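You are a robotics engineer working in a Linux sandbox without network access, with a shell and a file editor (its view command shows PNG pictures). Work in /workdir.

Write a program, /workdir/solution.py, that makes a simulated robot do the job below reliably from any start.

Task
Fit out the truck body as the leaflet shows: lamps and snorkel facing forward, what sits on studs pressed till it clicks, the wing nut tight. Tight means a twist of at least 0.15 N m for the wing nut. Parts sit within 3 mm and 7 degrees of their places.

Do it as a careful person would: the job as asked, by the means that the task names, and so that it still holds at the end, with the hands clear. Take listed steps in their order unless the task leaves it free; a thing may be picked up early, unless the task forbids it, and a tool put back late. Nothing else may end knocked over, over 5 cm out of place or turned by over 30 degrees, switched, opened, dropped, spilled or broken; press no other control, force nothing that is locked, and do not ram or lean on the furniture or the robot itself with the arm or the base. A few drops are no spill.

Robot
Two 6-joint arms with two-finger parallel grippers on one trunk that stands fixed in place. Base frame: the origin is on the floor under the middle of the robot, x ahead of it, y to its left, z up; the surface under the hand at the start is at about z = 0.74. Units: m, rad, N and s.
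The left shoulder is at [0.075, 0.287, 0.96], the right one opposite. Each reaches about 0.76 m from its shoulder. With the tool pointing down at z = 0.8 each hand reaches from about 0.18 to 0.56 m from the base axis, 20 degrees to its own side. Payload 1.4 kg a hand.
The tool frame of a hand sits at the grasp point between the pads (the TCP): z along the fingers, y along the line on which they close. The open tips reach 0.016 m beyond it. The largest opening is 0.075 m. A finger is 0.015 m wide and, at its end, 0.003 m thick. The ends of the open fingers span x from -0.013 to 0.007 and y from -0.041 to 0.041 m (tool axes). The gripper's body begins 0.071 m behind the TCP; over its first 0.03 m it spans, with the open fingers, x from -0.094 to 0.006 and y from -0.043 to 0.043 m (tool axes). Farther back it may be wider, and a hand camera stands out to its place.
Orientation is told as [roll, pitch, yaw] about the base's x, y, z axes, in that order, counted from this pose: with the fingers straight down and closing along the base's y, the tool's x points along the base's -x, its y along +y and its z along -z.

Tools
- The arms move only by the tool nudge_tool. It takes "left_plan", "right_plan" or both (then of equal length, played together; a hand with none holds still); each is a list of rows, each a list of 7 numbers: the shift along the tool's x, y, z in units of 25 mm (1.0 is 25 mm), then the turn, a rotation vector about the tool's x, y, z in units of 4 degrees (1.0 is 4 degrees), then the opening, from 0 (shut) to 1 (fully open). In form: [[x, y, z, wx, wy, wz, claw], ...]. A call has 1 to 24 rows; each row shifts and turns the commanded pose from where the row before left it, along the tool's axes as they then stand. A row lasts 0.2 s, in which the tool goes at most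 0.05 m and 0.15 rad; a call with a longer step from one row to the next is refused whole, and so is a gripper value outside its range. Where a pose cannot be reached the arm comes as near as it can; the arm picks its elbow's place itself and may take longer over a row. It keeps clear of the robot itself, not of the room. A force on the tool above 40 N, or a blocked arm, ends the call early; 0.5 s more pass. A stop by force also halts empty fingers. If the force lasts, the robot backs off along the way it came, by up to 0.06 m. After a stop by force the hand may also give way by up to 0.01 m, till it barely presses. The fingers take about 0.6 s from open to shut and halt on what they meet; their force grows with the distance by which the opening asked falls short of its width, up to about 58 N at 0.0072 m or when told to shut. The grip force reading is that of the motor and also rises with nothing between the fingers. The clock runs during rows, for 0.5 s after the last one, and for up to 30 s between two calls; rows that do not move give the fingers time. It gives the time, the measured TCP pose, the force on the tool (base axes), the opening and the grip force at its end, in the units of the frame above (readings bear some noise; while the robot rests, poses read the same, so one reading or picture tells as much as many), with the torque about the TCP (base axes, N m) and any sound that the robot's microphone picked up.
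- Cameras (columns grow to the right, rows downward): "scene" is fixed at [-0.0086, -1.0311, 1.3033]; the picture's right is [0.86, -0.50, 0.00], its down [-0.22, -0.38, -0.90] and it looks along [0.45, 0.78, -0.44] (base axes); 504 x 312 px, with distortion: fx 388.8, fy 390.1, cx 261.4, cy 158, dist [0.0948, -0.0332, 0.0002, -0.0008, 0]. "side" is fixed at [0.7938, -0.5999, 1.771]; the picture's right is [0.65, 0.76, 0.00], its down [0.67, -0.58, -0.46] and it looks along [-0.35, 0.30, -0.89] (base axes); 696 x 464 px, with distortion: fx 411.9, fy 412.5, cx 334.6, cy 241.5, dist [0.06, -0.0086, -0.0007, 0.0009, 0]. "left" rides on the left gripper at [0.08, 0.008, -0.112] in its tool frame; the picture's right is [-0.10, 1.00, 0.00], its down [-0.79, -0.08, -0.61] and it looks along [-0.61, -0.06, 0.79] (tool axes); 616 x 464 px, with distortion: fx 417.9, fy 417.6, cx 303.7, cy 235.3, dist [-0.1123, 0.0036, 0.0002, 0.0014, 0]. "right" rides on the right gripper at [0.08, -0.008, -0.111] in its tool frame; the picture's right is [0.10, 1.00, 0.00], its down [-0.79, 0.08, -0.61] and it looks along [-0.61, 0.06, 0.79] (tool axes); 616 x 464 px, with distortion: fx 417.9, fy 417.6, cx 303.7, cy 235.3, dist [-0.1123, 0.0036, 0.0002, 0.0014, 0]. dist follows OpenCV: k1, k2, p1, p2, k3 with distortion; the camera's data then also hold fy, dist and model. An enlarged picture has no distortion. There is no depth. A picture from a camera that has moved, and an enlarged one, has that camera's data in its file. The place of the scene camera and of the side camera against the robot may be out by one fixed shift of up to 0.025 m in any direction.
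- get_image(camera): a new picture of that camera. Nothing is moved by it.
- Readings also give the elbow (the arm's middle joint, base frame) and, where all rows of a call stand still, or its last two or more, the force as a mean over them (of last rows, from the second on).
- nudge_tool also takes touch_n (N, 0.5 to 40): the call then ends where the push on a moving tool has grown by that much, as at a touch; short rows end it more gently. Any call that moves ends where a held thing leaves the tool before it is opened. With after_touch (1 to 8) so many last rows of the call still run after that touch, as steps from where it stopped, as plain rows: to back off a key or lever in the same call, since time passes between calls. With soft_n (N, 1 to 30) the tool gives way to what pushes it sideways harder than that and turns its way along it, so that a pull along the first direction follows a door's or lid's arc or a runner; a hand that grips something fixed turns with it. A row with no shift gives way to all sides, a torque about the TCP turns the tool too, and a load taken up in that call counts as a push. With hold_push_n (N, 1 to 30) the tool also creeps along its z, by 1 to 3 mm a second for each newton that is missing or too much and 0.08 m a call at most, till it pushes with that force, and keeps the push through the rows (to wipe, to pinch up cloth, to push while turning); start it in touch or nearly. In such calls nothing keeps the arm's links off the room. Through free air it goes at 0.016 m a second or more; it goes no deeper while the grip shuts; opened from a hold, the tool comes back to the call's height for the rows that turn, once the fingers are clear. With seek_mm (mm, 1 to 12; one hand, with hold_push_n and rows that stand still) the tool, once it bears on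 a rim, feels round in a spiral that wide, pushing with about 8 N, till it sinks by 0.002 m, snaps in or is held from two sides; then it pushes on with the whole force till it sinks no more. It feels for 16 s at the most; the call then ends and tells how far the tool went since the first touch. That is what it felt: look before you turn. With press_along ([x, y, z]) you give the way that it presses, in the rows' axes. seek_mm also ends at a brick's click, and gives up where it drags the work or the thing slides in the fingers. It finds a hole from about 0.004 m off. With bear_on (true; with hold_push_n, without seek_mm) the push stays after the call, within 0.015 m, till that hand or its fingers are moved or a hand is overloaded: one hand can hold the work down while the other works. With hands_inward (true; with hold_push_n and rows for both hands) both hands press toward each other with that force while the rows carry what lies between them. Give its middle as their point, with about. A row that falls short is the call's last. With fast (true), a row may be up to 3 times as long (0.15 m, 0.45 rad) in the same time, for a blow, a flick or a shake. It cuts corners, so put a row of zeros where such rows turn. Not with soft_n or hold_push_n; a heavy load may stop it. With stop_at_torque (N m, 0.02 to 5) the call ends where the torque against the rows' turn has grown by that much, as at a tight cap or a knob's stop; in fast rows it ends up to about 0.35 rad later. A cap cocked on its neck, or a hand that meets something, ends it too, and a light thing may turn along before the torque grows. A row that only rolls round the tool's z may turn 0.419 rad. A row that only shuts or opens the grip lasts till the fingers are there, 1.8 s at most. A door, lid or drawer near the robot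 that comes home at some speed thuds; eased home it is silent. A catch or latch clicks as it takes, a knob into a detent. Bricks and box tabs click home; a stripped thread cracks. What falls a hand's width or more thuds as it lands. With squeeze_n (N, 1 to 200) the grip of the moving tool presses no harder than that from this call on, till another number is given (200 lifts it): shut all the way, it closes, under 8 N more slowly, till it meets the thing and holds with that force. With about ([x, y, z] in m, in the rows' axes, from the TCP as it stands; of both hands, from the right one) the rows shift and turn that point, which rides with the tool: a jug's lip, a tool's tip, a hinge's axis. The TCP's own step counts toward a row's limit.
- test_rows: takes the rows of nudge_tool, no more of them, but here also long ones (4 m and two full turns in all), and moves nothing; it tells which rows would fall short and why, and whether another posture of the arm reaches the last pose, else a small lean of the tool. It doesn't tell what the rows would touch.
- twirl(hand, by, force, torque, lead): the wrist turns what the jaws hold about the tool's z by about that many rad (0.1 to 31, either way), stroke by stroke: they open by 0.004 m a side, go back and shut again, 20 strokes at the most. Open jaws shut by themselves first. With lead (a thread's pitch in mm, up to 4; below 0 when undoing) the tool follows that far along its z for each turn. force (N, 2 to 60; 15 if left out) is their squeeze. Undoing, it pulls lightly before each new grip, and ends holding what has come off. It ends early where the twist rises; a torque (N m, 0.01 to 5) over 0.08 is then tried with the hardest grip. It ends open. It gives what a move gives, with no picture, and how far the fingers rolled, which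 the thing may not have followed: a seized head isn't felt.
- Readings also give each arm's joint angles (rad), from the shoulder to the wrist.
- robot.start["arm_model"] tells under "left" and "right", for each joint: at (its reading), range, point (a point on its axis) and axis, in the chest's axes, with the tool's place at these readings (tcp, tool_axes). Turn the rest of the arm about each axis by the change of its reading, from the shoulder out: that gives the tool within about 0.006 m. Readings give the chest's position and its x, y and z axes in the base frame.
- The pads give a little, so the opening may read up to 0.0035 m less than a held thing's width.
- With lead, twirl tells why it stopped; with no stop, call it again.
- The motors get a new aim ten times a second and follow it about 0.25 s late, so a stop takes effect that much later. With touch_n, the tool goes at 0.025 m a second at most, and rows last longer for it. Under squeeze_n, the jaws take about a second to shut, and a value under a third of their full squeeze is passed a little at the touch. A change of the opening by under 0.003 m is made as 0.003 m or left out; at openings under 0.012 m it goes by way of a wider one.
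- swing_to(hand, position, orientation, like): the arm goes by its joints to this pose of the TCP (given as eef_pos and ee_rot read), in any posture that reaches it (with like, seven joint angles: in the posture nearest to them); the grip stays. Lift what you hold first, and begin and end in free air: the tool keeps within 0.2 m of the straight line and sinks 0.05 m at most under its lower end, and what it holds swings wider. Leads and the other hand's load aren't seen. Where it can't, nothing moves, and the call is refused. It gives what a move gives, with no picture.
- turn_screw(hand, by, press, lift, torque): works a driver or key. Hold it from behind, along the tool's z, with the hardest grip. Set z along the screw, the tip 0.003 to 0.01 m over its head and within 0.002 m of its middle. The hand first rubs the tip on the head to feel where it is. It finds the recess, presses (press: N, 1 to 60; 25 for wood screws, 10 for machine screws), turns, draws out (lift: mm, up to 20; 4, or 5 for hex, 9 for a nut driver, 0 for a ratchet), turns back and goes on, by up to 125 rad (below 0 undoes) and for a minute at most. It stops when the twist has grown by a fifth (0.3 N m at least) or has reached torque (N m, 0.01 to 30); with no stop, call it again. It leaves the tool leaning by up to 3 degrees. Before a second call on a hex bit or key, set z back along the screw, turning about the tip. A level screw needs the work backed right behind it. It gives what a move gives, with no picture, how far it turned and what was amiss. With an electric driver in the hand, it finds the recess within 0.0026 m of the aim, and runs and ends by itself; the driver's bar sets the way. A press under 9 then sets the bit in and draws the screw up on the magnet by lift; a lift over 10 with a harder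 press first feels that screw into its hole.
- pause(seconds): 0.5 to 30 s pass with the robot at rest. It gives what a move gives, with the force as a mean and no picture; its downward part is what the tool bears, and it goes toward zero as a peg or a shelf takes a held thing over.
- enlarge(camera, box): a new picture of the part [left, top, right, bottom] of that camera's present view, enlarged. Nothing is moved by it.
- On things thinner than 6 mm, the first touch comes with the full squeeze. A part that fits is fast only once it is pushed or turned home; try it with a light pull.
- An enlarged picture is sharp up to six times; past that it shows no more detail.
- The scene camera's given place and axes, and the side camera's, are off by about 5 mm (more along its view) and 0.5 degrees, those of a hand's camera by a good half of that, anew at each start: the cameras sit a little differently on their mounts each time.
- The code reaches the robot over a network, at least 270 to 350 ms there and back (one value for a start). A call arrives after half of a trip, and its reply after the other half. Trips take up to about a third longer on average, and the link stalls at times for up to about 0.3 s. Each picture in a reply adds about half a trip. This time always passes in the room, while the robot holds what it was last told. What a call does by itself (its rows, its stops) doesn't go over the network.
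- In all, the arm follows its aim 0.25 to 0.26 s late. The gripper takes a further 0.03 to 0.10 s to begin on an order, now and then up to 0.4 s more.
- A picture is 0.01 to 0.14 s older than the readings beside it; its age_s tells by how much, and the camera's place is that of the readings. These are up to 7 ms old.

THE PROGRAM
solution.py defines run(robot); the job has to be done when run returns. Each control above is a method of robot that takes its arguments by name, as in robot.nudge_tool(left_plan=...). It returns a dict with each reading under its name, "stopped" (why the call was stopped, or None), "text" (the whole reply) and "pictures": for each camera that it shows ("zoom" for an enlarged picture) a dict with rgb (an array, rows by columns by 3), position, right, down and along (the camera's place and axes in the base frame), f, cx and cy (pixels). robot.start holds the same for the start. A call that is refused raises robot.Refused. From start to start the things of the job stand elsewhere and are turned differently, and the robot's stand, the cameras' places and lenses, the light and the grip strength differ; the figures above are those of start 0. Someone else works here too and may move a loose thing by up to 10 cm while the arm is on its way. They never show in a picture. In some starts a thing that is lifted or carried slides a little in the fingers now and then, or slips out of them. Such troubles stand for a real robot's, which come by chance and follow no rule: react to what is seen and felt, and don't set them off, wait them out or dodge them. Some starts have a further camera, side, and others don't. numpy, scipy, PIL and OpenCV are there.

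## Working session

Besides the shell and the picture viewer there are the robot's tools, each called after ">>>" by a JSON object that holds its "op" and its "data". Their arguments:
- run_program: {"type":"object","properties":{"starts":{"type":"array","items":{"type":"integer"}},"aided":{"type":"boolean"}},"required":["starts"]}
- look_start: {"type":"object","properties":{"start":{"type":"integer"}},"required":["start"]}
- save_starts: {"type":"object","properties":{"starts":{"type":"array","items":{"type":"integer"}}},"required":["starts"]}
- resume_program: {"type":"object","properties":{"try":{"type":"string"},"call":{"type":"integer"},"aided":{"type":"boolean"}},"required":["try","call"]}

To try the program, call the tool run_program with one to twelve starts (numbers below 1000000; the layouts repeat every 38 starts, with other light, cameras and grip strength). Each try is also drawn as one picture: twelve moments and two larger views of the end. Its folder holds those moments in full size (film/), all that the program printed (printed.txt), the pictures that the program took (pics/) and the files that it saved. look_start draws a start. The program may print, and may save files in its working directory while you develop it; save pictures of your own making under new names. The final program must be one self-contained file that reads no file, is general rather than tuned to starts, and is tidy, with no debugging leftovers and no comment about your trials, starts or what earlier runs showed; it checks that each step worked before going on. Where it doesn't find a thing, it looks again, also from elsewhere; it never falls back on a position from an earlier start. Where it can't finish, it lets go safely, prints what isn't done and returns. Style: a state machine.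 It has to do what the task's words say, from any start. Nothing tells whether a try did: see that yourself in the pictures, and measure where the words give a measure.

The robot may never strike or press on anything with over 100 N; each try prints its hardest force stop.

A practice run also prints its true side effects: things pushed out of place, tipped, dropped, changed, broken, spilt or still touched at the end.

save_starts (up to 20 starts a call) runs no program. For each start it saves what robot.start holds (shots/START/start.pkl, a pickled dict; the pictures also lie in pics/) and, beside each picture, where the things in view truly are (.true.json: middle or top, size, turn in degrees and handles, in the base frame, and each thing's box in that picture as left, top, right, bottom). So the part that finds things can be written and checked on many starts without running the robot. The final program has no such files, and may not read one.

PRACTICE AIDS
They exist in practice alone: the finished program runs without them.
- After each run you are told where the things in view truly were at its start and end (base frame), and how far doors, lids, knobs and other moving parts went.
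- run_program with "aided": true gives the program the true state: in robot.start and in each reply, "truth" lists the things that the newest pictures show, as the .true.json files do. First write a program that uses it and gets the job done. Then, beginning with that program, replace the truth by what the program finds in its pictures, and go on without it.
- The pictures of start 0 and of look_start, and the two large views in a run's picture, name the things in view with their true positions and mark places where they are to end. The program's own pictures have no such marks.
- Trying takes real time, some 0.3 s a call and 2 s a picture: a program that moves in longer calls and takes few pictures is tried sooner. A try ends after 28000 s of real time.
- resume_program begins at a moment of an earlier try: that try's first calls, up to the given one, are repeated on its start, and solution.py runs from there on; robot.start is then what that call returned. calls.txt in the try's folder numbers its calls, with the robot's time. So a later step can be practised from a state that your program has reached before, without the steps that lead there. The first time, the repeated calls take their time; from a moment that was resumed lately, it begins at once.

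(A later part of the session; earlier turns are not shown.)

```bash
cd /workdir; cat src/e_parts.py src/g_motion.py
```

```text
# ---------------------------------------------------------------- the parts: how each can be held, and where it belongs

@dataclasses.dataclass(eq=False)
class Pinch:
    """Where the fingers can close on a thing (mm, in its own axes)."""
    point: tuple
    axis: np.ndarray
    width: float
    depths: tuple   # how far the fingertips may reach past the point
    cost: float = 0.0


@dataclasses.dataclass(eq=False)
class Grasp:
    pinch: Pinch
    tool: np.ndarray
    cost: float = 0.0
    rough: bool = False  # the pads do not lie flat on the thing, which may turn between them

    @property
    def width(self):
        return self.pinch.width * MM

    def sweep(self, wider):
        """Balls for the space that the hand needs to get there with its fingers so much wider than the thing."""
        balls = hand_balls(min(self.width + wider, OPEN))
        tips = balls[(balls[:, 2] > 0.01) | (balls[:, 3] > 0.02)]
        return placed(self.tool, np.vstack([balls] + [tips - (0, 0, back, 0) for back in (0.006, 0.012, 0.02, 0.03, 0.04)]))


class Grasps(list):
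    """Grasps with their poses, the spaces they need and their costs as arrays."""

    def __init__(self, grasps):
        super().__init__(grasps)
        self.tools, self.costs = np.array([grasp.tool for grasp in self]), np.array([grasp.cost for grasp in self])
        self.sweeps = np.array([grasp.sweep(6 * MM) for grasp in self], np.float32)


def spins(count):
    return poses(turns(2, np.arange(count) * 2 * np.pi / count), np.zeros(3))


UPRIGHT = np.eye(3)


@dataclasses.dataclass(eq=False)
class Kind:
    """What is known of a kind of thing beforehand. Lengths are in mm, in the thing's own axes."""
    pieces: object
    pinches: tuple = ()
    folds: int = 1            # it is the same again after this part of a turn about its z
    pegs: tuple = ((0, 0),)   # where studs, or the walls of a holder, first meet it
    entry: float = 6          # how high over its seat they do so
    crown: tuple = None       # where a fingertip can press it home, if it clicks
    rests: tuple = (UPRIGHT,)  # how it usually lies on the table
    wobble: float = 0.3       # and by how many degrees it may lean from that
    ends: tuple = ()          # more points at which it can be got hold of

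    def solid(self):
        return Solid(self.pieces())

    def twins(self):
        return spins(self.folds)

    def lies(self):
        """Every way in which it can come to rest, also after a fall."""
        found, corners = list(self.rests), self.solid.corners - self.solid.balls[:, :3].mean(0)
        ups = -ConvexHull(corners).equations[:, :3]
        tipped = turns(2, np.arange(8) * np.pi / 4) @ rot_x(10 * DEG) @ Z
        for up in ups[(ups @ corners.T).min(1).argsort()[::-1]]:
            lie = rot_of(unit(np.cross(up, Z) + 1e-9 * X) * np.arccos(np.clip(up[2], -1, 1)))
            steady = (tipped @ lie @ corners.T).min(1).max() < (corners @ up).min() + 0.1 * MM
            if steady and (self.twins[:, :3, :3] @ up @ np.array(found)[:, 2].T).max() < np.cos(25 * DEG):
                found.append(lie)
        return found

    def grasps(self):
        """Every way to hold the thing that keeps the hand off the rest of it."""
        found = []
        for pinch in self.pinches:
            start = unit(np.cross(pinch.axis, X if abs(pinch.axis[0]) < 0.01 else Z if abs(pinch.axis[2]) < 0.01 else Y))
            for angle, side, depth in itertools.product(np.arange(-180, 180, 7.5) * DEG, SIDES, pinch.depths):
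                along, across = rot_of(pinch.axis * angle) @ start, side * pinch.axis
                tool = pose(np.c_[np.cross(across, along), across, along], MM * (pinch.point + along * (depth - 16)))
                found.append(Grasp(pinch, tool, pinch.cost + 1 - depth / max(pinch.depths)))
        return self.fitting(found)

    def fitting(self, grasps):
        free = clearance(np.array([grasp.sweep(5 * MM) for grasp in grasps], np.float32), [(self.solid, np.eye(4))], -1) > 0.3 * MM
        return Grasps(grasp for grasp, good in zip(grasps, free) if good)

    def rough_grasps(self, place, feasible):
        """Ways to get hold of the thing at a pose from any side, among the tool poses that pass a test."""
        ways = np.radians(list(itertools.product(range(0, 360, 15), (0, 12, -12, 24, -24), range(-56, 57, 8))))
        rotations = place[:3, :3].T @ turns(2, ways[:, 0]) @ turns(0, ways[:, 1]) @ turns(1, ways[:, 2]) @ DOWN
        points = np.unique(np.vstack([carry(twin, [pinch.point for pinch in self.pinches] + list(self.ends)) for twin in self.twins]).round(), axis=0)
        tools = np.array([poses(rotations, MM * (point + rotations[..., 2] * (depth - 16))) for point in points for depth in (6, 2)]).reshape(-1, 4, 4)
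        tools = tools[feasible(place @ tools)]
        across = np.arange(-34, 35)
        pad = MM * np.array([(x, y, z, 0) for y in across for x in (-5, 0, 5) for z in (6, 11, 15)])
        depths = self.solid.distance(placed(tools, pad)[..., :3].reshape(-1, 3)).reshape(len(tools), len(across), 9)
        found = []
        for tool, free in zip(tools, depths.min(2) > 0):
            low, high = across[free & (across <= 0)].max(initial=-99), across[free & (across >= 0)].min(initial=99)
            if 4 < high - low < 64:
                point = carry(tool, MM * np.array([0, (low + high) / 2, 12]))
                pinch, slant = Pinch(point / MM, tool[:3, 1], high - low - 1, ()), abs(place[2, :3] @ tool[:3, 1])
                found.append(Grasp(pinch, tool @ shift(MM * Y * (low + high) / 2), 2 * slant + norm(point - self.solid.middle) / 0.05, True))
        return self.fitting(found) if found else []

    def pokes(self):
        """Ways to set the shut fingertips on its crown."""
        shut = Pinch(self.crown, Y, -6, ())
        leans = [rot_z(way) @ rot_y(tilt) @ rot_z(-way) for tilt in np.arange(0, 41, 10) * DEG for way in np.arange(8 if tilt else 1) * np.pi / 4]
        tools = (poses(np.array(leans), MM * np.array(self.crown))[:, None] @ spins(8) @ pose(DOWN, (0, 0, 0.016))).reshape(-1, 4, 4)
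        return Grasps(Grasp(shut, shift(Z * (self.crown[2] * MM + MM - placed(tool, FINGER_BALLS)[:, 2].min())) @ tool) for tool in tools)


def can_kind(paint):
    pinches = Pinch((0, 0, 31), Y, 33.5, (8, 5)), Pinch((0, 0, 33), X, 15.4, (8, 5)), Pinch((0, 0, 20), Y, 33.5, (5, 2), 0.7)
    return Kind(lambda: can(paint), pinches, 2, ((0, 17), (0, -17)), 14)


def round_pinches(point, axis, about, angles, width, depths, cost=0.0):
    """Pinches on something round, whose axes are turned about it by some degrees."""
    return [Pinch(point, rot_of(about * angle * DEG) @ axis, width, depths, cost + abs(angle) / 60) for angle in angles]


KINDS = {
    'leaflet': Kind(leaflet), 'stand': Kind(stand), 'berth': Kind(lambda: [(slab(486, 194, 0, 150), 'tan', 'none')]),
    'truck': Kind(truck, [Pinch((x, side * 92.4, 80), Y, 5, (13, 10, 7), (-x - 100) / 50) for x in (-105, -125) for side in SIDES] +
                  [Pinch((-228.9, y, 80), X, 5, (13, 10), 4) for y in (-60, 0, 60)]),
    'pallet': Kind(pallet, [Pinch((side * 16, 0, 9), X, 7, (3.5, 2)) for side in SIDES], 2),
    'rack': Kind(rack, [pinch for x in (-25, 0, 22) for side in SIDES for pinch in
                        round_pinches((x, side * 76.8, 29.3), Y, X, (0, 25, -25, 45, -45), 5.6, (12, 7), abs(x) / 40)],
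                 pegs=((31.6, 48), (31.6, -48), (-52.7, 58), (-52.7, -58)), crown=(-10, 0, 11)),
    'lamp': Kind(lamp, round_pinches((2.5, 0, 18.6), Y, X, (0, 15, -15, 30, -30), 20, (7, 5, 3)) +
                 [Pinch((0, 0, 18.6), X, 14, (7, 4), 0.2), Pinch((2, 0, 14.3), Z, 28.6, (6, 3), 1)],
                 crown=(3, 0, 28.6), rests=(rot_y(-90 * DEG), UPRIGHT)),
    'board': Kind(board, [Pinch((0, 0, 5), Y, 28, (3.5, 2, 0.5))], 2, ((29, 0), (-29, 0)), crown=(0, 0, 7.6), ends=((25, 0, 5),)),
    'case': Kind(case, [Pinch((0, 0, 21), Y, 35, (10, 6)), Pinch((0, 0, 21), X, 57, (10, 6))], 2, ((16, 0), (-16, 0)), crown=(0, 0, 28)),
    'snorkel': Kind(snorkel, [Pinch((0, 0, z), rot_z(a * DEG) @ X, 11.4, (7, 4, 2), cost) for z, cost in ((22, 0), (42, 0.2)) for a in (0, 45, 90, 135)] +
                    [Pinch((0, 0, 63), Y, 10.4, (10, 6), 0.2)], crown=(2, 0, 70.2), rests=(rot_x(93 * DEG), rot_x(-93 * DEG), UPRIGHT), wobble=1, ends=((0, 0, 6),)),
    'winch': Kind(winch, [Pinch((0, 0, 18), Y, 46, (9, 5, 3)), Pinch((0, 0, 17), X, 18, (7, 5), 0.3), Pinch((0, 0, 13), Z, 26, (7, 4), 0.7)],
                  2, ((0, 14), (0, -14)), crown=(0, 0, 26), rests=(rot_y(93 * DEG), UPRIGHT), wobble=1),
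    'bull bar': Kind(bull_bar, round_pinches((0, 0, 72.1), X, Y, (0, 20, -20), 8, (10, 6)) + [Pinch((0, 0, 40.5), Z, 5, (5, 3), 0.5)] +
                     [Pinch((0, side * 62, z), Y, 8, (6, 4, 2), 1) for side in SIDES for z in (19, 27, 52)],
                     2, ((0, 62), (0, -62)), crown=(0, 0, 76.1), rests=(rot_y(96 * DEG), UPRIGHT)),
    'water can': can_kind('blue'), 'fuel can': can_kind('red'),
    'cooler': Kind(cooler, [Pinch((0, 0, 28), Y, 50.5, (10, 6)), Pinch((0, 0, 28), X, 35, (10, 6))], 2, ((0, 14), (0, -14)), crown=(0, 0, 36.3)),
    'extinguisher': Kind(extinguisher, [Pinch((0, 0, 28), Y, 13.6, (8, 5, 2))], 12, entry=14),
    'tyre': Kind(tyre, [Pinch((0, 0, 28), Y, 16, (6, 4), 0.3), Pinch((0, 35, 26), Y, 23, (7, 4))], 12, entry=42),
    'nut': Kind(wing_nut, [Pinch((0, 0, 13), Y, 31.6, (6, 4, 2), 0.3), Pinch((0, 0, 6), X, 13.6, (3.5, 2))], 2, entry=8, rests=(rot_y(95 * DEG), UPRIGHT), wobble=8, ends=((0, 0, 6),)),
}

STAND = (KINDS['stand'].solid, np.eye(4))
Step = collections.namedtuple('Step', 'name base at')  # a kind, what it goes on, and where (mm)

JOB = [Step('rack', 'truck', (-7.9, 0, 148.1)),
       *[Step('lamp', 'rack', (59.4, y, 11.3)) for y in (57, 19, -19, -57)],
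       *[Step('board', 'rack', (-10.5, y, 11.3)) for y in (47, -47)],
       Step('case', 'rack', (-10.4, 0, 11.3)), Step('snorkel', 'truck', (96.4, -79.9, 85.8)),
       Step('winch', 'truck', (226.9, 0, 34.5)), Step('bull bar', 'truck', (226.9, 0, 34.5)),
       Step('water can', 'truck', (-186.3, -52, 62.3)), Step('fuel can', 'truck', (-208.3, -52, 62.3)),
       Step('cooler', 'truck', (-112.7, -50, 62.3)), Step('extinguisher', 'truck', (-157.4, -51.9, 62.3)),
       Step('tyre', 'truck', (-156.6, 38.1, 62.3)), Step('nut', 'truck', (-156.6, 38.1, 95.3))]


def seats_of(step):
    """The poses on its base at which a step's part is in its place."""
    return shift(np.multiply(step.at, MM)) @ (spins(12) if step.name == 'nut' else KINDS[step.name].twins)


def seats_on_truck(step):
    return (seats_of(JOB[0]) if step.base == 'rack' else np.eye(4)) @ seats_of(step)


# ---------------------------------------------------------------- moving the soft arms

LEVERS = np.array([0.45, 0.45, 0.4, 0.24, 0.17, 0.08])  # about how far each joint is from the fingertips
SCATTER = spread_of(0.55, 0.1)  # of what the tool makes of a command
SHY_BALLS = np.vstack([hand_balls(0.05)[:-len(PALM_BALLS):5] + (0, 0, 0, 0.008), PALM_BALLS[:-4] + (0, 0, 0, 0.022)])
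SUBSETS = np.array(list(itertools.product((0, 1), repeat=6)))[1:]


class Trouble(Exception):
    """A step did not go as planned."""


class Astray(Trouble):
    def __init__(self, thing):
        super().__init__(f'the {thing.name} is not where it was')
        self.thing = thing


def yardstick(tool, points, weights=np.eye(3), tilt=0.012):
    """Rows that turn a small step of the tool into the weighted lengths by which it misses at some points."""
    rotation = tool[:3, :3]
    rows = [weights @ np.c_[rotation, -skew(point - tool[:3, 3]) @ rotation] / np.sqrt(len(points)) for point in points]
    return np.vstack(rows + [np.c_[np.zeros((3, 3)), tilt * rotation]])


def shyness(tools):
    """How much further than it insists the robot is from its own body, at some tool poses as read."""
    return clearance(placed(tools, SHY_BALLS), [STAND], 0)


def eased(rows):
    """Shares of a way that starts and ends gently, for a way that would take so many rows at an even pace."""
    count = 2 + int(1.3 * rows)
    return (1 - np.cos(np.pi * np.arange(1, count + 1) / count))[:, None] / 2


class Driver:
    """Carries out motions, keeping the world up to date."""

    def __init__(self, robot, world):
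        self.robot, self.world, self.reply, self.clicks = robot, world, robot.start, 0

    def call(self, control, **arguments):
        try:
            self.reply = getattr(self.robot, control)(**arguments)
        except self.robot.Refused as refusal:
            raise Trouble(f'{control} was refused: {refusal}')
        self.world.note(self.reply)
        self.clicks += sum(line.count('snap') + line.count('click') for line in self.reply['text'].splitlines() if line.startswith('heard'))
        trace(self, control, arguments)  # dev
        return self.reply

    def picture(self, camera, around=None, radius=0.0):
        """A view from a camera, enlarged about a point if one is given; None if that point is not in its picture."""
        if around is None:
            view = camera.view(self.robot.get_image(camera=camera.name)['pictures'][camera.name])
        else:
            point = carry(inv(camera.pose), around)
            centre = camera.pixels(point)
            if point[2] < 0.03 or (centre < 0).any() or (centre > camera.size).any():
                return None
            half = camera.size / 2 * np.clip(2 * radius * camera.lens['f'] / point[2] / camera.size[1], 1 / 6, 1)
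            centre = centre.clip(half, camera.size - half)
            box = [float(value) for value in (*(centre - half), *(centre + half))]
            view = camera.view(self.robot.enlarge(camera=camera.name, box=box)['pictures']['zoom'])
        self.world.expose(view)
        return view

    def anchor(self, arm):
        """Gives the arm a known aim again. Only in free air."""
        if arm.adrift:
            arm.aim, arm.adrift = arm.q + arm.leads(arm.q, 0), False
            tool = forward(arm.hand, arm.aim)
            self.call('swing_to', hand=arm.hand, position=tool[:3, 3].tolist(), orientation=Rotation.from_matrix(tool[:3, :3] @ DOWN).as_euler('xyz').tolist())

    def play(self, arm, aims, **options):
        """Sends the joints' aims as rows, one for every 0.2 s. False if the arm was stopped on the way."""
        rows = []
        for aim in aims:
            whole = step_of(inv(forward(arm.hand, arm.aim)) @ forward(arm.hand, aim))
            between = forward(arm.hand, np.linspace(arm.aim, aim, 2 + int(max(norm(whole[:3]) / 0.04, norm(whole[3:]) / 0.12))))
            rows += [np.r_[step_of(inv(a) @ b) / np.repeat((0.025, 4 * DEG), 3), arm.opening / OPEN] for a, b in zip(between, between[1:])]
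            arm.aim = aim
        for first in range(0, len(rows), 24):
            if self.call('nudge_tool', **{arm.hand + '_plan': np.array(rows[first:first + 24]).tolist()}, **options)['stopped']:
                arm.aim, arm.adrift = arm.q, True
                return False
        return True

    def bear(self, arm, aims):
        if not self.play(arm, aims):
            raise Trouble(f'the {arm.hand} arm was stopped')

    def grip(self, arm, opening):
        rows = 1 + int(abs(opening - arm.width) / 0.025)
        arm.opening = min(opening, OPEN)
        self.play(arm, [arm.aim] * (rows + 1))

    def move(self, arm, postures, free=True):
        """Goes through closely spaced postures. Each aim leads its joint by the friction, and ends where the joint is at ease."""
        at, ways, aims = arm.q, np.zeros(6), []
        for q in postures:
            at, ways = q, np.where(np.abs(q - at) > 1e-5, np.sign(q - at), ways)
            aims.append(q + arm.leads(q, ways))
        self.bear(arm, aims + [aims[-1], aims[-1], at + arm.leads(at, 0)])
        if free:
            arm.learn(at, ways)

    def follow(self, arm, postures, pace=0.025):
        """Goes through postures, halting at each."""
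        path = [arm.q]
        for q in postures:
            step = q - path[-1]
            path += list(path[-1] + eased(np.abs(step * np.maximum(LEVERS, 0.2)).max() / pace) * step * (np.abs(step) > 0.002))
        self.move(arm, path[1:])

    def glide(self, arm, *tools, pace=0.012, free=True):
        """Takes the tool along straight lines through some poses."""
        path, at = [arm.q], arm.pose
        for tool in tools:
            step = np.r_[tool[:3, 3] - at[:3, 3], vector_of(tool[:3, :3] @ at[:3, :3].T)]
            postures, margins = arm.posture(displaced(at, eased(max(norm(step[:3]), 0.2 * norm(step[3:])) / pace) * step))
            if margins[-1] < -0.03 and free:
                raise Trouble(f'the {arm.hand} arm cannot reach that far')
            postures = postures[:max(1, (margins > -0.03).sum())].clip(LOWEST, HIGHEST)
            path += list(np.where(np.abs(postures - path[-1]).max(0) > 0.002, postures, path[-1]))
            at = tool
        self.move(arm, path[1:], free)

    def trim(self, arm, goal, rows):
        """One small step toward a tool pose, by only those joints that are worth their scatter."""
        wanted, steering = rows @ step_of(inv(arm.pose) @ goal), jacobian(arm.hand, arm.q)
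        slopes = rows @ steering
        used, scatter = slopes * SUBSETS[:, None], np.linalg.solve(steering, np.sqrt(SCATTER))
        normal = np.swapaxes(used, 1, 2) @ used + np.diag((0.07 * norm(slopes, axis=0)) ** 2 + 1e-9)
        steps = np.linalg.solve(normal, (wanted @ used)[..., None])[..., 0]
        strays = 0.7 * ((used @ scatter) ** 2).sum((1, 2)) + 0.3 * ((used * norm(scatter, axis=1)) ** 2).sum((1, 2))
        step, before = steps[(((steps @ slopes.T - wanted) ** 2).sum(1) + 0.3 * strays).argmin()], arm.q
        self.move(arm, [arm.q + step])
        log('    trim', norm(wanted) / MM, (step / MM).round(), ((arm.q - before) / MM).round())  # dev

    def settle(self, arm, goal, rows, within, tries=8):
        """Trims till the tool is near enough to a pose by a yardstick, and tells how near it is."""
        for attempt in range(tries + 1):
            miss = norm(rows @ step_of(inv(arm.pose) @ goal))
            if miss < within * (1 + attempt / tries) or attempt == tries:
                log('  settled', attempt, miss / MM)  # dev
                if miss > within + 5 * MM:
                    raise Trouble(f'the {arm.hand} arm does not get where it should')
                return miss
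            self.trim(arm, goal, rows)

    def offsets(self, arm, force, point, torque=np.zeros(3)):
        """How far the joints' aims must lead for the tool to put a force and a torque on something at a point."""
        tool = arm.pose
        wrench = np.r_[force @ tool[:3, :3], (torque + np.cross(point - tool[:3, 3], force)) @ tool[:3, :3]]
        return jacobian(arm.hand, arm.q).T @ wrench / STIFFNESS

    # -------- ways through free air

    def bulk(self, arm):
        """Balls in the tool's axes for the hand and for what it carries."""
        carried = [placed(inv(arm.pose) @ thing.pose, thing.solid.balls) for thing in self.world.things if thing.rides_on(arm)]
        return np.vstack([hand_balls(max(arm.width, arm.opening))] + carried)

    def other(self, arm):
        return next(one for one in self.world.arms.values() if one is not arm)

    def elbow_room(self, arm, postures, balls):
        """The clearance from the other arm in each of a stack of postures."""
        mine = np.concatenate([placed(arm.tool(postures), balls[::5]), link_balls(arm.hand, postures)], 1)
        theirs = self.other(arm).balls()[::-2]
        apart = cdist(mine[..., :3].reshape(-1, 3), theirs[:, :3]) - theirs[:, 3]
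        return (apart.min(1).reshape(mine.shape[:2]) - mine[..., 3]).min(1) - 0.03

    def room(self, arm, postures, balls, obstacles, others=True):
        """The clearance of the tool's balls and of the arm's links in each of a stack of postures."""
        least = np.min([clearance(placed(arm.tool(postures), balls), obstacles), clearance(link_balls(arm.hand, postures), obstacles[:-1]),
                        shyness(forward(arm.hand, postures)) + 0.012], 0)
        return np.minimum(least, self.elbow_room(arm, postures, balls)) if others else least

    def route(self, arm, goal, margin=0.022):
        """Postures that lead to a goal posture through free air, or None."""
        def cramped(postures):
            needed = np.minimum(tight, 0.7 * tight) - 0.001 + 11 * margin * cdist(postures * LEVERS, ends * LEVERS)
            return self.room(arm, postures, balls, obstacles) < needed.min(1).clip(None, margin)
        balls, obstacles = self.bulk(arm), self.world.obstacles(arm)
        ends, random = np.array([arm.q, goal]), np.random.default_rng(0)
        tight, tools = self.room(arm, ends, balls, obstacles), forward(arm.hand, ends)
        escapes = np.vstack([shift(up * Z) @ tools @ shift(-back * Z) for up in (0, 0.025, 0.06, 0.11) for back in (0, 0.03, 0.07) if up or back])
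        tools = np.repeat(tools, 40, 0)
        inward = (SHOULDERS[arm.hand] - tools[:, :3, 3]) * (1, 1, 0)
        tools[:, :3, 3] += random.uniform(0.02, 0.22, (80, 1)) * Z + random.uniform(-0.15, 0.5, (80, 1)) * inward + random.normal(0, 0.02, (80, 3))
        mixed = ends[0] + random.uniform(0, 1, (60, 1)) * (ends[1] - ends[0]) + random.normal((0, -0.35, -0.1, 0, 0, 0), 0.3, (60, 6))
        nodes = np.vstack([backward(arm.hand, np.vstack([escapes, tools]))[0], mixed]).clip(LOWEST + 0.04, HIGHEST - 0.04)
        nodes = np.vstack([ends, nodes[~cramped(nodes)]])
        lengths = cdist(nodes * LEVERS, nodes * LEVERS) + 0.06
        checked = set()
        for _ in range(130):
            before = dijkstra(lengths, indices=0, return_predecessors=True)[1]
            if before[1] < 0:
                return None
            way = [1]
            while way[0]:
                way.insert(0, before[way[0]])
            fresh = [pair for pair in zip(way, way[1:]) if pair not in checked]
            if not fresh:
                return nodes[way[1:]]
            a, b = fresh[0]
            if cramped(np.linspace(nodes[a], nodes[b], 3 + int(lengths[a, b] / 0.012))).any():
                lengths[a, b] = lengths[b, a] = 0
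            checked.add((a, b))
        return None

    def parking(self, arm):
        return np.array([np.sign(SHOULDERS[arm.hand][1]) * 0.9, -0.2, 1.6, 1.2, np.pi / 2, 0])

    def travel(self, arm, goal):
        """Takes an arm to a posture, with the other one out of its way, the slower the narrower the way is."""
        other = self.other(arm)
        way = self.route(arm, goal) if self.elbow_room(arm, goal[None], self.bulk(arm))[0] > 0.035 else None
        if way is None and norm(other.q - self.parking(other)) > 0.2:
            with contextlib.suppress(Trouble):
                self.thread(other, self.parking(other))
        self.thread(arm, goal, way)

    def thread(self, arm, goal, way=None):
        for margin, pace in ((0.022, 0.03 if arm.held is None else 0.022), (0.011, 0.015), (0.005, 0.01)):
            way = self.route(arm, goal, margin) if way is None else way
            if way is not None:
                self.anchor(arm)
                return self.follow(arm, way, pace)
        raise Trouble(f'no free way for the {arm.hand} arm')
```

```bash
cd /workdir; cat src/i_plan.py
```

```text
# ---------------------------------------------------------------- choosing hands, grasps and ways round

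BACK_OFF = 0.04
REGRASP = 1.5  # what it costs to put a thing down and take it anew


@dataclasses.dataclass
class Move:
    """A thing, as turned by one of its twins, is taken to a place: on its base, or on the table if there is none."""
    thing: Thing
    twin: np.ndarray
    arm: Arm
    grasp: Grasp
    place: np.ndarray
    base: Thing = None
    origin: np.ndarray = None  # where on the table it came from


def lean(tools):
    return np.arccos(np.clip(-tools[..., 2, 2], -1, 1))


def heading_of(place):
    return np.arctan2(place[1, 0], place[0, 0])


def slide(start, end, pitch):
    """Poses about so far apart that lead from one pose on the table to another."""
    step = np.r_[end[:3, 3] - start[:3, 3], vector_of(end[:3, :3] @ start[:3, :3].T)]
    count = 1 + int((norm(step[:3]) + 0.2 * norm(step[3:])) / pitch)
    return displaced(start, np.arange(1, count + 1)[:, None] / count * step)


def lies_on(thing, pallet):
    return clearance(placed(shift(-0.008 * Z) @ thing.pose, thing.solid.balls), [(pallet.solid, pallet.pose)], 0) < 0.004 and thing.middle[2] > PALLET_Z


def strain(arm, tools, rise, fine):
    """What it costs an arm to work at each of some tool poses: infinite where it cannot get there, back off and rise."""
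    costs = np.full(len(tools), np.inf)
    rough, margins = backward(arm.hand, tools)
    near = np.flatnonzero(margins > -0.25)
    if len(near):
        at = displaced(tools[near], -arm.errors @ arm.effects(rough[near])[1])
        postures, margins = backward(arm.hand, np.stack([at, at @ shift(-0.025 * Z), shift(rise * Z) @ at], 1))
        margins = (margins + (0, 0.03, 0.03)).min(1)
        good = (margins > 0.06) & (np.abs(postures - postures[:, :1]).max((1, 2)) < 0.6)
        costs[near] = np.where(good, np.clip(1.3 - margins / 0.2, 0, None), np.inf)
        shy = shyness(at[good])
        costs[near[good]] += np.where(shy > 0, np.clip(1.5 - shy / 0.01, 0, None), np.inf)
        if fine:  # a stretched arm is unsteady, and a wrist far from over the work gives way to a push
            points, axes, _ = chain(arm.hand, postures[:, 0])
            levers = np.abs(np.cross(axes[:, 3:5], at[:, None, :3, 3] - points[:, 3:5])[..., 2]).max(1)
            costs[near] += (0.5 / np.maximum(postures[:, 0, 2] - BEND, 0.1)) ** 2 + np.clip((levers - 0.14) / 0.04, 0, None)
    return costs + (lean(tools) / ((45 if fine else 70) * DEG)) ** 2


def tightness(sweeps, places, obstacles):
    """What it costs to squeeze the hand in between other things."""
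    room = clearance(placed(places, sweeps) * (1, 1, 1, 1.1), obstacles, TABLE_Z + 0.2 * MM, 0.003)
    return np.where(room > 0.6 * MM, 1 - room / 0.003, np.inf)


class Planner:
    def __init__(self, world):
        self.world, self.arms, self.random = world, list(world.arms.values()), np.random.default_rng(0)
        self.shunned = []   # arms and tool poses at which something went wrong
        self.reserved = []  # solids and poses where nothing may be put down

    def efforts(self, grasps, places, obstacles, entry=None):
        """For each arm and grasp, the least cost of taking or leaving a thing at one of some poses, and which pose that is."""
        tools = (places[:, None] @ grasps.tools).reshape(-1, 4, 4)
        lowest = np.array([(grasps.sweeps @ np.float32([*place[2, :3], -1])).min(1) + place[2, 3] for place in places]).ravel()
        costs, which = np.full((len(self.arms), len(tools)), np.inf), np.flatnonzero((lean(tools) < 75 * DEG) & (lowest > TABLE_Z))
        for row, arm in zip(costs, self.arms):
            row[which] = strain(arm, tools[which], 0.015 + (entry or 0) * MM, entry is not None)
        which = np.flatnonzero(np.isfinite(costs).any(0))
        if len(which):
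            costs[:, which] += tightness(grasps.sweeps[which % len(grasps)], places[which // len(grasps)], obstacles)
        for row, arm in zip(costs, self.arms):
            which = np.flatnonzero(np.isfinite(row))
            if len(which):
                row[which[clearance(link_balls(arm.hand, backward(arm.hand, tools[which])[0]), obstacles[:-1]) < 0.012]] = np.inf
        for arm, tool in self.shunned:
            costs[self.arms.index(arm)] += 1.5 * np.exp(-(((tools - tool) / (0.6, 0.6, 0.6, 0.03)) ** 2).sum((1, 2)))
        costs = costs.reshape(len(self.arms), len(places), len(grasps))
        return costs.min(1), costs.argmin(1)

    def rough_grasps(self, thing):
        def feasible(tools):
            low = placed(tools, hand_balls(0.02)[::3]) @ (0, 0, 1, -1)
            return (low.min(1) > carry(thing.pose, thing.solid.corners)[:, 2].min() - 3 * MM) & (np.max([backward(hand, tools)[1] for hand in HANDS], 0) > -0.1)
        return thing.kind.rough_grasps(thing.pose, feasible)

    def table(self):
        """The table's axes, and the corners of a part of it that is sure: where things stood, and to both sides of the leaflet."""
        axes = self.world.grid.pose if self.world.grid else np.eye(4)
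        feet = [carry(inv(axes) @ thing.home, thing.solid.corners[(thing.solid.corners @ thing.home[2, :3]).argsort()[:8]]) for thing in self.world.things]
        sides = [carry(inv(axes), leaflet.middle) + 0.56 * side * Y for leaflet in self.world.named('leaflet') for side in SIDES]
        feet = np.vstack(feet + sides + [carry(inv(axes), self.world.under_hands)])
        return axes, feet.min(0)[:2], feet.max(0)[:2]

    def free_places(self, thing, count, near=None, lies=None):
        """Poses at which a thing could lie free on the table, anywhere or close to some others, and what their narrowness costs."""
        solid, (axes, low, high), lies = thing.solid, self.table(), np.array(lies or thing.kind.rests)
        if near is None:
            tries = count * int(8 + (solid.radius / 0.014) ** 2)
            spots = carry(axes, np.c_[self.random.uniform(low, high, (tries, 2)), np.zeros(tries)])
            rotations = turns(2, self.random.uniform(0, 2 * np.pi, tries)) @ lies[self.random.integers(len(lies), size=tries)]
        else:
            near = near[self.random.integers(len(near), size=4 * count)]
            spots = near[:, :3, :3] @ solid.middle + near[:, :3, 3] + self.random.normal(0, 0.035, (len(near), 3))
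            rotations = turns(2, self.random.normal(0, 0.3, len(near))) @ near[:, :3, :3]
        places = resting(solid, rotations, spots)
        balls = placed(places, solid.balls[:60])
        flat = carry(inv(axes), balls[..., :3])[..., :2]
        reach = cdist(spots[:, :2], [shoulder[:2] for shoulder in SHOULDERS.values()]).min(1)
        room = clearance(balls, self.world.obstacles(thing) + self.reserved, 0, 0.035)
        good = np.flatnonzero(((flat > low) & (flat < high)).all((1, 2)) & (reach > 0.17) & (reach < 0.58) & (room > 0.014))[:count]
        return places[good], 1 - room[good] / 0.035

    def route(self, things, final, direct=True):
        """The first move of the easiest way for one of some like things to a goal that costs each arm and grasp so much.

        The move has no place if it goes straight there."""
        kind, holding = things[0].kind, things[0].kind.grasps.costs
        takings, twins = map(np.array, zip(*[self.efforts(kind.grasps, thing.pose @ kind.twins, self.world.obstacles(thing), None if thing.parent is None else kind.entry)
                                             for thing in things]))
        if not np.isfinite(takings.min()):
            return self.rescue(things[self.random.integers(len(things))])
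        leavings, places, further = [final], [None], np.zeros(1)
        totals = (takings + holding + final)[None] + (0 if direct else np.inf)
        for count in (60, 30, 30, 60, 30):
            if totals.min() < REGRASP + final.min() + 1 or not np.isfinite(final.min()):
                break
            best = np.argsort(totals.min((1, 2, 3))[1:])[:5] + 1
            best = [places[k] for k in best if np.isfinite(totals[k].min())]
            for place, narrow in zip(*self.free_places(things[0], count, np.array(best) if count < 60 and best else None)):
                leavings.append(self.efforts(kind.grasps, place[None], self.world.obstacles(things[0]) + self.reserved[-1:])[0] + narrow / 4)
                places.append(place)
            hops = np.array([(leaving + holding + np.array(leavings)).min((1, 2)) for leaving in leavings]) + REGRASP
            further = dijkstra(hops, indices=0)
            totals = takings + holding + (np.array(leavings) + further[:, None, None])[:, None]
            totals[0] += 0 if direct else np.inf
        where, which, arm, grasp = np.unravel_index(totals.argmin(), totals.shape)
        log('PLAN', things[0].name, 'direct', totals[0].min(), 'best', totals.min(), 'further', further[where], 'take', takings.min(), 'final', final.min(), len(places))  # dev
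        if not np.isfinite(totals.min()):
            raise Trouble(f'no way to move the {things[0].name} was found')
        return Move(things[which], kind.twins[twins[which, arm, grasp]], self.arms[arm], kind.grasps[grasp], places[where])

    def rescue(self, thing):
        """A move that takes a thing, by any rough hold, to where it can be taken properly."""
        grasps, obstacles = self.rough_grasps(thing), self.world.obstacles(thing)
        taking = self.efforts(grasps, thing.pose[None], obstacles)[0] + grasps.costs if grasps else np.full(1, np.inf)
        if not np.isfinite(taking.min()):
            raise Trouble(f'no hold on the {thing.name} was found')
        best = taking.min(0).argsort()[:24]
        grasps, (places, narrow) = Grasps([grasps[k] for k in best]), self.free_places(thing, 100, lies=[settled(thing.kind, thing.pose)[:3, :3]])
        costs = np.array([taking[:, best] + self.efforts(grasps, shift(4 * MM * Z) @ place[None], obstacles)[0] + extra +
                          self.efforts(thing.kind.grasps, place @ thing.kind.twins, obstacles + self.reserved[-1:])[0].min() for place, extra in zip(places, narrow)])
        log('PLAN rescue', thing.name, taking.min(), costs.min(initial=np.inf))  # dev
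        if not np.isfinite(costs.min(initial=np.inf)):
            raise Trouble(f'no free place for the {thing.name} was found')
        where, arm, grasp = np.unravel_index(costs.argmin(), costs.shape)
        return Move(thing, np.eye(4), self.arms[arm], grasps[grasp], places[where])

    def bring(self, things, goals, base=None):
        """The next move that takes one of some like things to one of some poses on a base, or on the table."""
        kind, riders = things[0].kind, [thing for thing in things if thing.parent is not None or base is None]
        final, goal = self.efforts(kind.grasps, goals if base is None else base.pose @ goals, self.world.obstacles(*riders), base and kind.entry)
        move = self.route(things, final)
        if move.place is None:
            move.place, move.base = goals[goal[self.arms.index(move.arm), kind.grasps.index(move.grasp)]], base
        return move

    def aside(self, thing, berth):
        """A move that takes a thing off the reserved part of the table, to where it is handy later on."""
        steps = [step for step in JOB if step.name == thing.name]
        ends = berth @ seats_on_truck(steps[0]) if steps else thing.home[None]
        around = [(KINDS['truck'].solid, berth)] * len(steps[:1]) + [STAND]
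        return self.route([thing], self.efforts(thing.kind.grasps, ends, around, thing.kind.entry)[0].clip(None, 3), False)

    # -------- the truck's place

    def lane(self, truck, berth):
        """The space that the truck crosses on its way to a pose."""
        return [(KINDS['berth'].solid, place) for place in slide(truck.pose, berth, 0.03)]

    def in_lane(self, truck, berth):
        """The loose things that the truck would come close to, the topmost first."""
        lane, loose = self.lane(truck, berth), [thing for thing in self.world.things if thing.parent is None and thing is not truck]
        found = [thing for thing in loose if clearance(placed(thing.pose, thing.solid.balls), lane, 0) < (0.002 if thing.name == 'leaflet' else 0.012)]
        return [thing for thing in loose if thing not in found and any(one.name == 'pallet' and lies_on(thing, one) for one in found)] + \
            sorted(found, key=lambda thing: thing.name == 'pallet')

    def load(self, truck, place):
        """The truck and what is on it, were it at another pose."""
        return [(thing.solid, place @ inv(truck.pose) @ thing.pose) for thing in self.world.things if thing.rides_on(truck)]

    def eases(self, truck):
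        """For each loose part, a function that tells what it costs to take it beside some solids in the truck's stead."""
        def ease(thing, rough, solids):
            obstacles = solids + self.world.obstacles(thing, truck)
            least = self.efforts(thing.kind.grasps, thing.pose @ thing.kind.twins, obstacles)[0].min()
            if np.isfinite(least) or not rough():
                return least
            return REGRASP + (self.efforts(rough(), thing.pose[None], obstacles)[0] + rough().costs).min()
        return {thing: functools.partial(ease, thing, functools.cache(functools.partial(self.rough_grasps, thing)))
                for thing in self.world.things if thing.parent is None and any(step.name == thing.name for step in JOB)}

    def berth(self, truck):
        """A pose for the truck, and the things to be moved first since they are in its way or would be hemmed in there.

        The pose frees parts that cannot be taken now, or else lets the hands reach the boards' seats, which are the hardest."""
        def cost(place):
            boards = [self.efforts(KINDS['board'].grasps, place @ seats_on_truck(step), [STAND], 0)[0].min() for step in JOB if step.name == 'board']
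            total = 2 * np.minimum(boards, 8).sum() + sum(min(eases[thing](self.load(truck, place)), 60) for thing in eases if not np.isfinite(now[thing]))
            if place is here:
                return total - REGRASP
            return total + sum({'leaflet': 999, 'pallet': 1.5}.get(thing.name, 0.5) for thing in self.in_lane(truck, place)) + 3 * gap(here, place)[0]
        here, heading, eases = truck.pose, heading_of(truck.pose), self.eases(truck)
        now = {thing: ease(self.load(truck, here)) for thing, ease in eases.items()}
        turned = rot_z(np.sign(heading) * np.clip(abs(heading), 85 * DEG, 95 * DEG))
        berth = min([here] + [pose(turned, (x, y, TABLE_Z)) for x in np.arange(0.38, 0.49, 0.02) for y in np.arange(-0.24, 0.25, 0.04)], key=cost)
        berth = berth if apart(here, berth, 0.02, 6 * DEG) else here
        blockers = [] if berth is here else self.in_lane(truck, berth)
        whole = [(truck.solid, berth)] + [(KINDS[step.name].solid, berth @ seats_on_truck(step)[0]) for step in JOB]
        hemmed = [thing for thing, ease in eases.items() if thing not in blockers and
                  ease(self.load(truck, berth) if thing.name == 'rack' else whole) > now[thing] + 2 * REGRASP]
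        return berth, blockers + hemmed

    def tow(self, truck, berth):
        """A move that slides the truck to a pose, or as far toward it as one hold allows."""
        grasps, places = truck.kind.grasps, np.array(slide(truck.pose, berth, 0.03))
        costs = [self.efforts(grasps, place[None], self.load(truck, place) + [STAND])[0] for place in places]
        costs = np.maximum.accumulate(np.maximum(costs, self.efforts(grasps, truck.pose[None], self.world.obstacles())[0])) + grasps.costs
        costs[:-1] += 3 + np.arange(len(places) - 1)[::-1, None, None] / 10
        log('PLAN tow', costs.min((1, 2)))  # dev
        if not np.isfinite(costs.min()):
            raise Trouble('no hold on the truck was found')
        far, arm, grasp = np.unravel_index(costs.argmin(), costs.shape)
        return Move(truck, np.eye(4), self.arms[arm], grasps[grasp], places[far])

    def way_out(self, move):
        """A place on the table for what a hand holds, as it now lies in the fingers."""
        thing, grasps = move.thing, Grasps([Grasp(move.grasp.pinch, inv(move.thing.local))])
        places, narrow = self.free_places(thing, 200)
        costs = narrow + [self.efforts(grasps, place[None], self.world.obstacles(thing))[0][self.arms.index(move.arm), 0] for place in places]
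        if np.isfinite(costs.min(initial=np.inf)):
            return places[costs.argmin()]
        if move.origin is None:
            raise Trouble(f'no free place for the {thing.name} was found')
        return move.origin

    def poke(self, thing):
        """The arm, and its tool's pose on a thing, with which to press it home."""
        pokes = thing.kind.pokes
        costs = self.efforts(pokes, thing.pose[None], self.world.obstacles(), 0)[0] + lean(pokes.tools) / (20 * DEG)
        if not np.isfinite(costs.min()):
            raise Trouble(f'the {thing.name} cannot be pressed')
        arm, which = np.unravel_index(costs.argmin(), costs.shape)
        return self.arms[arm], pokes.tools[which]
```

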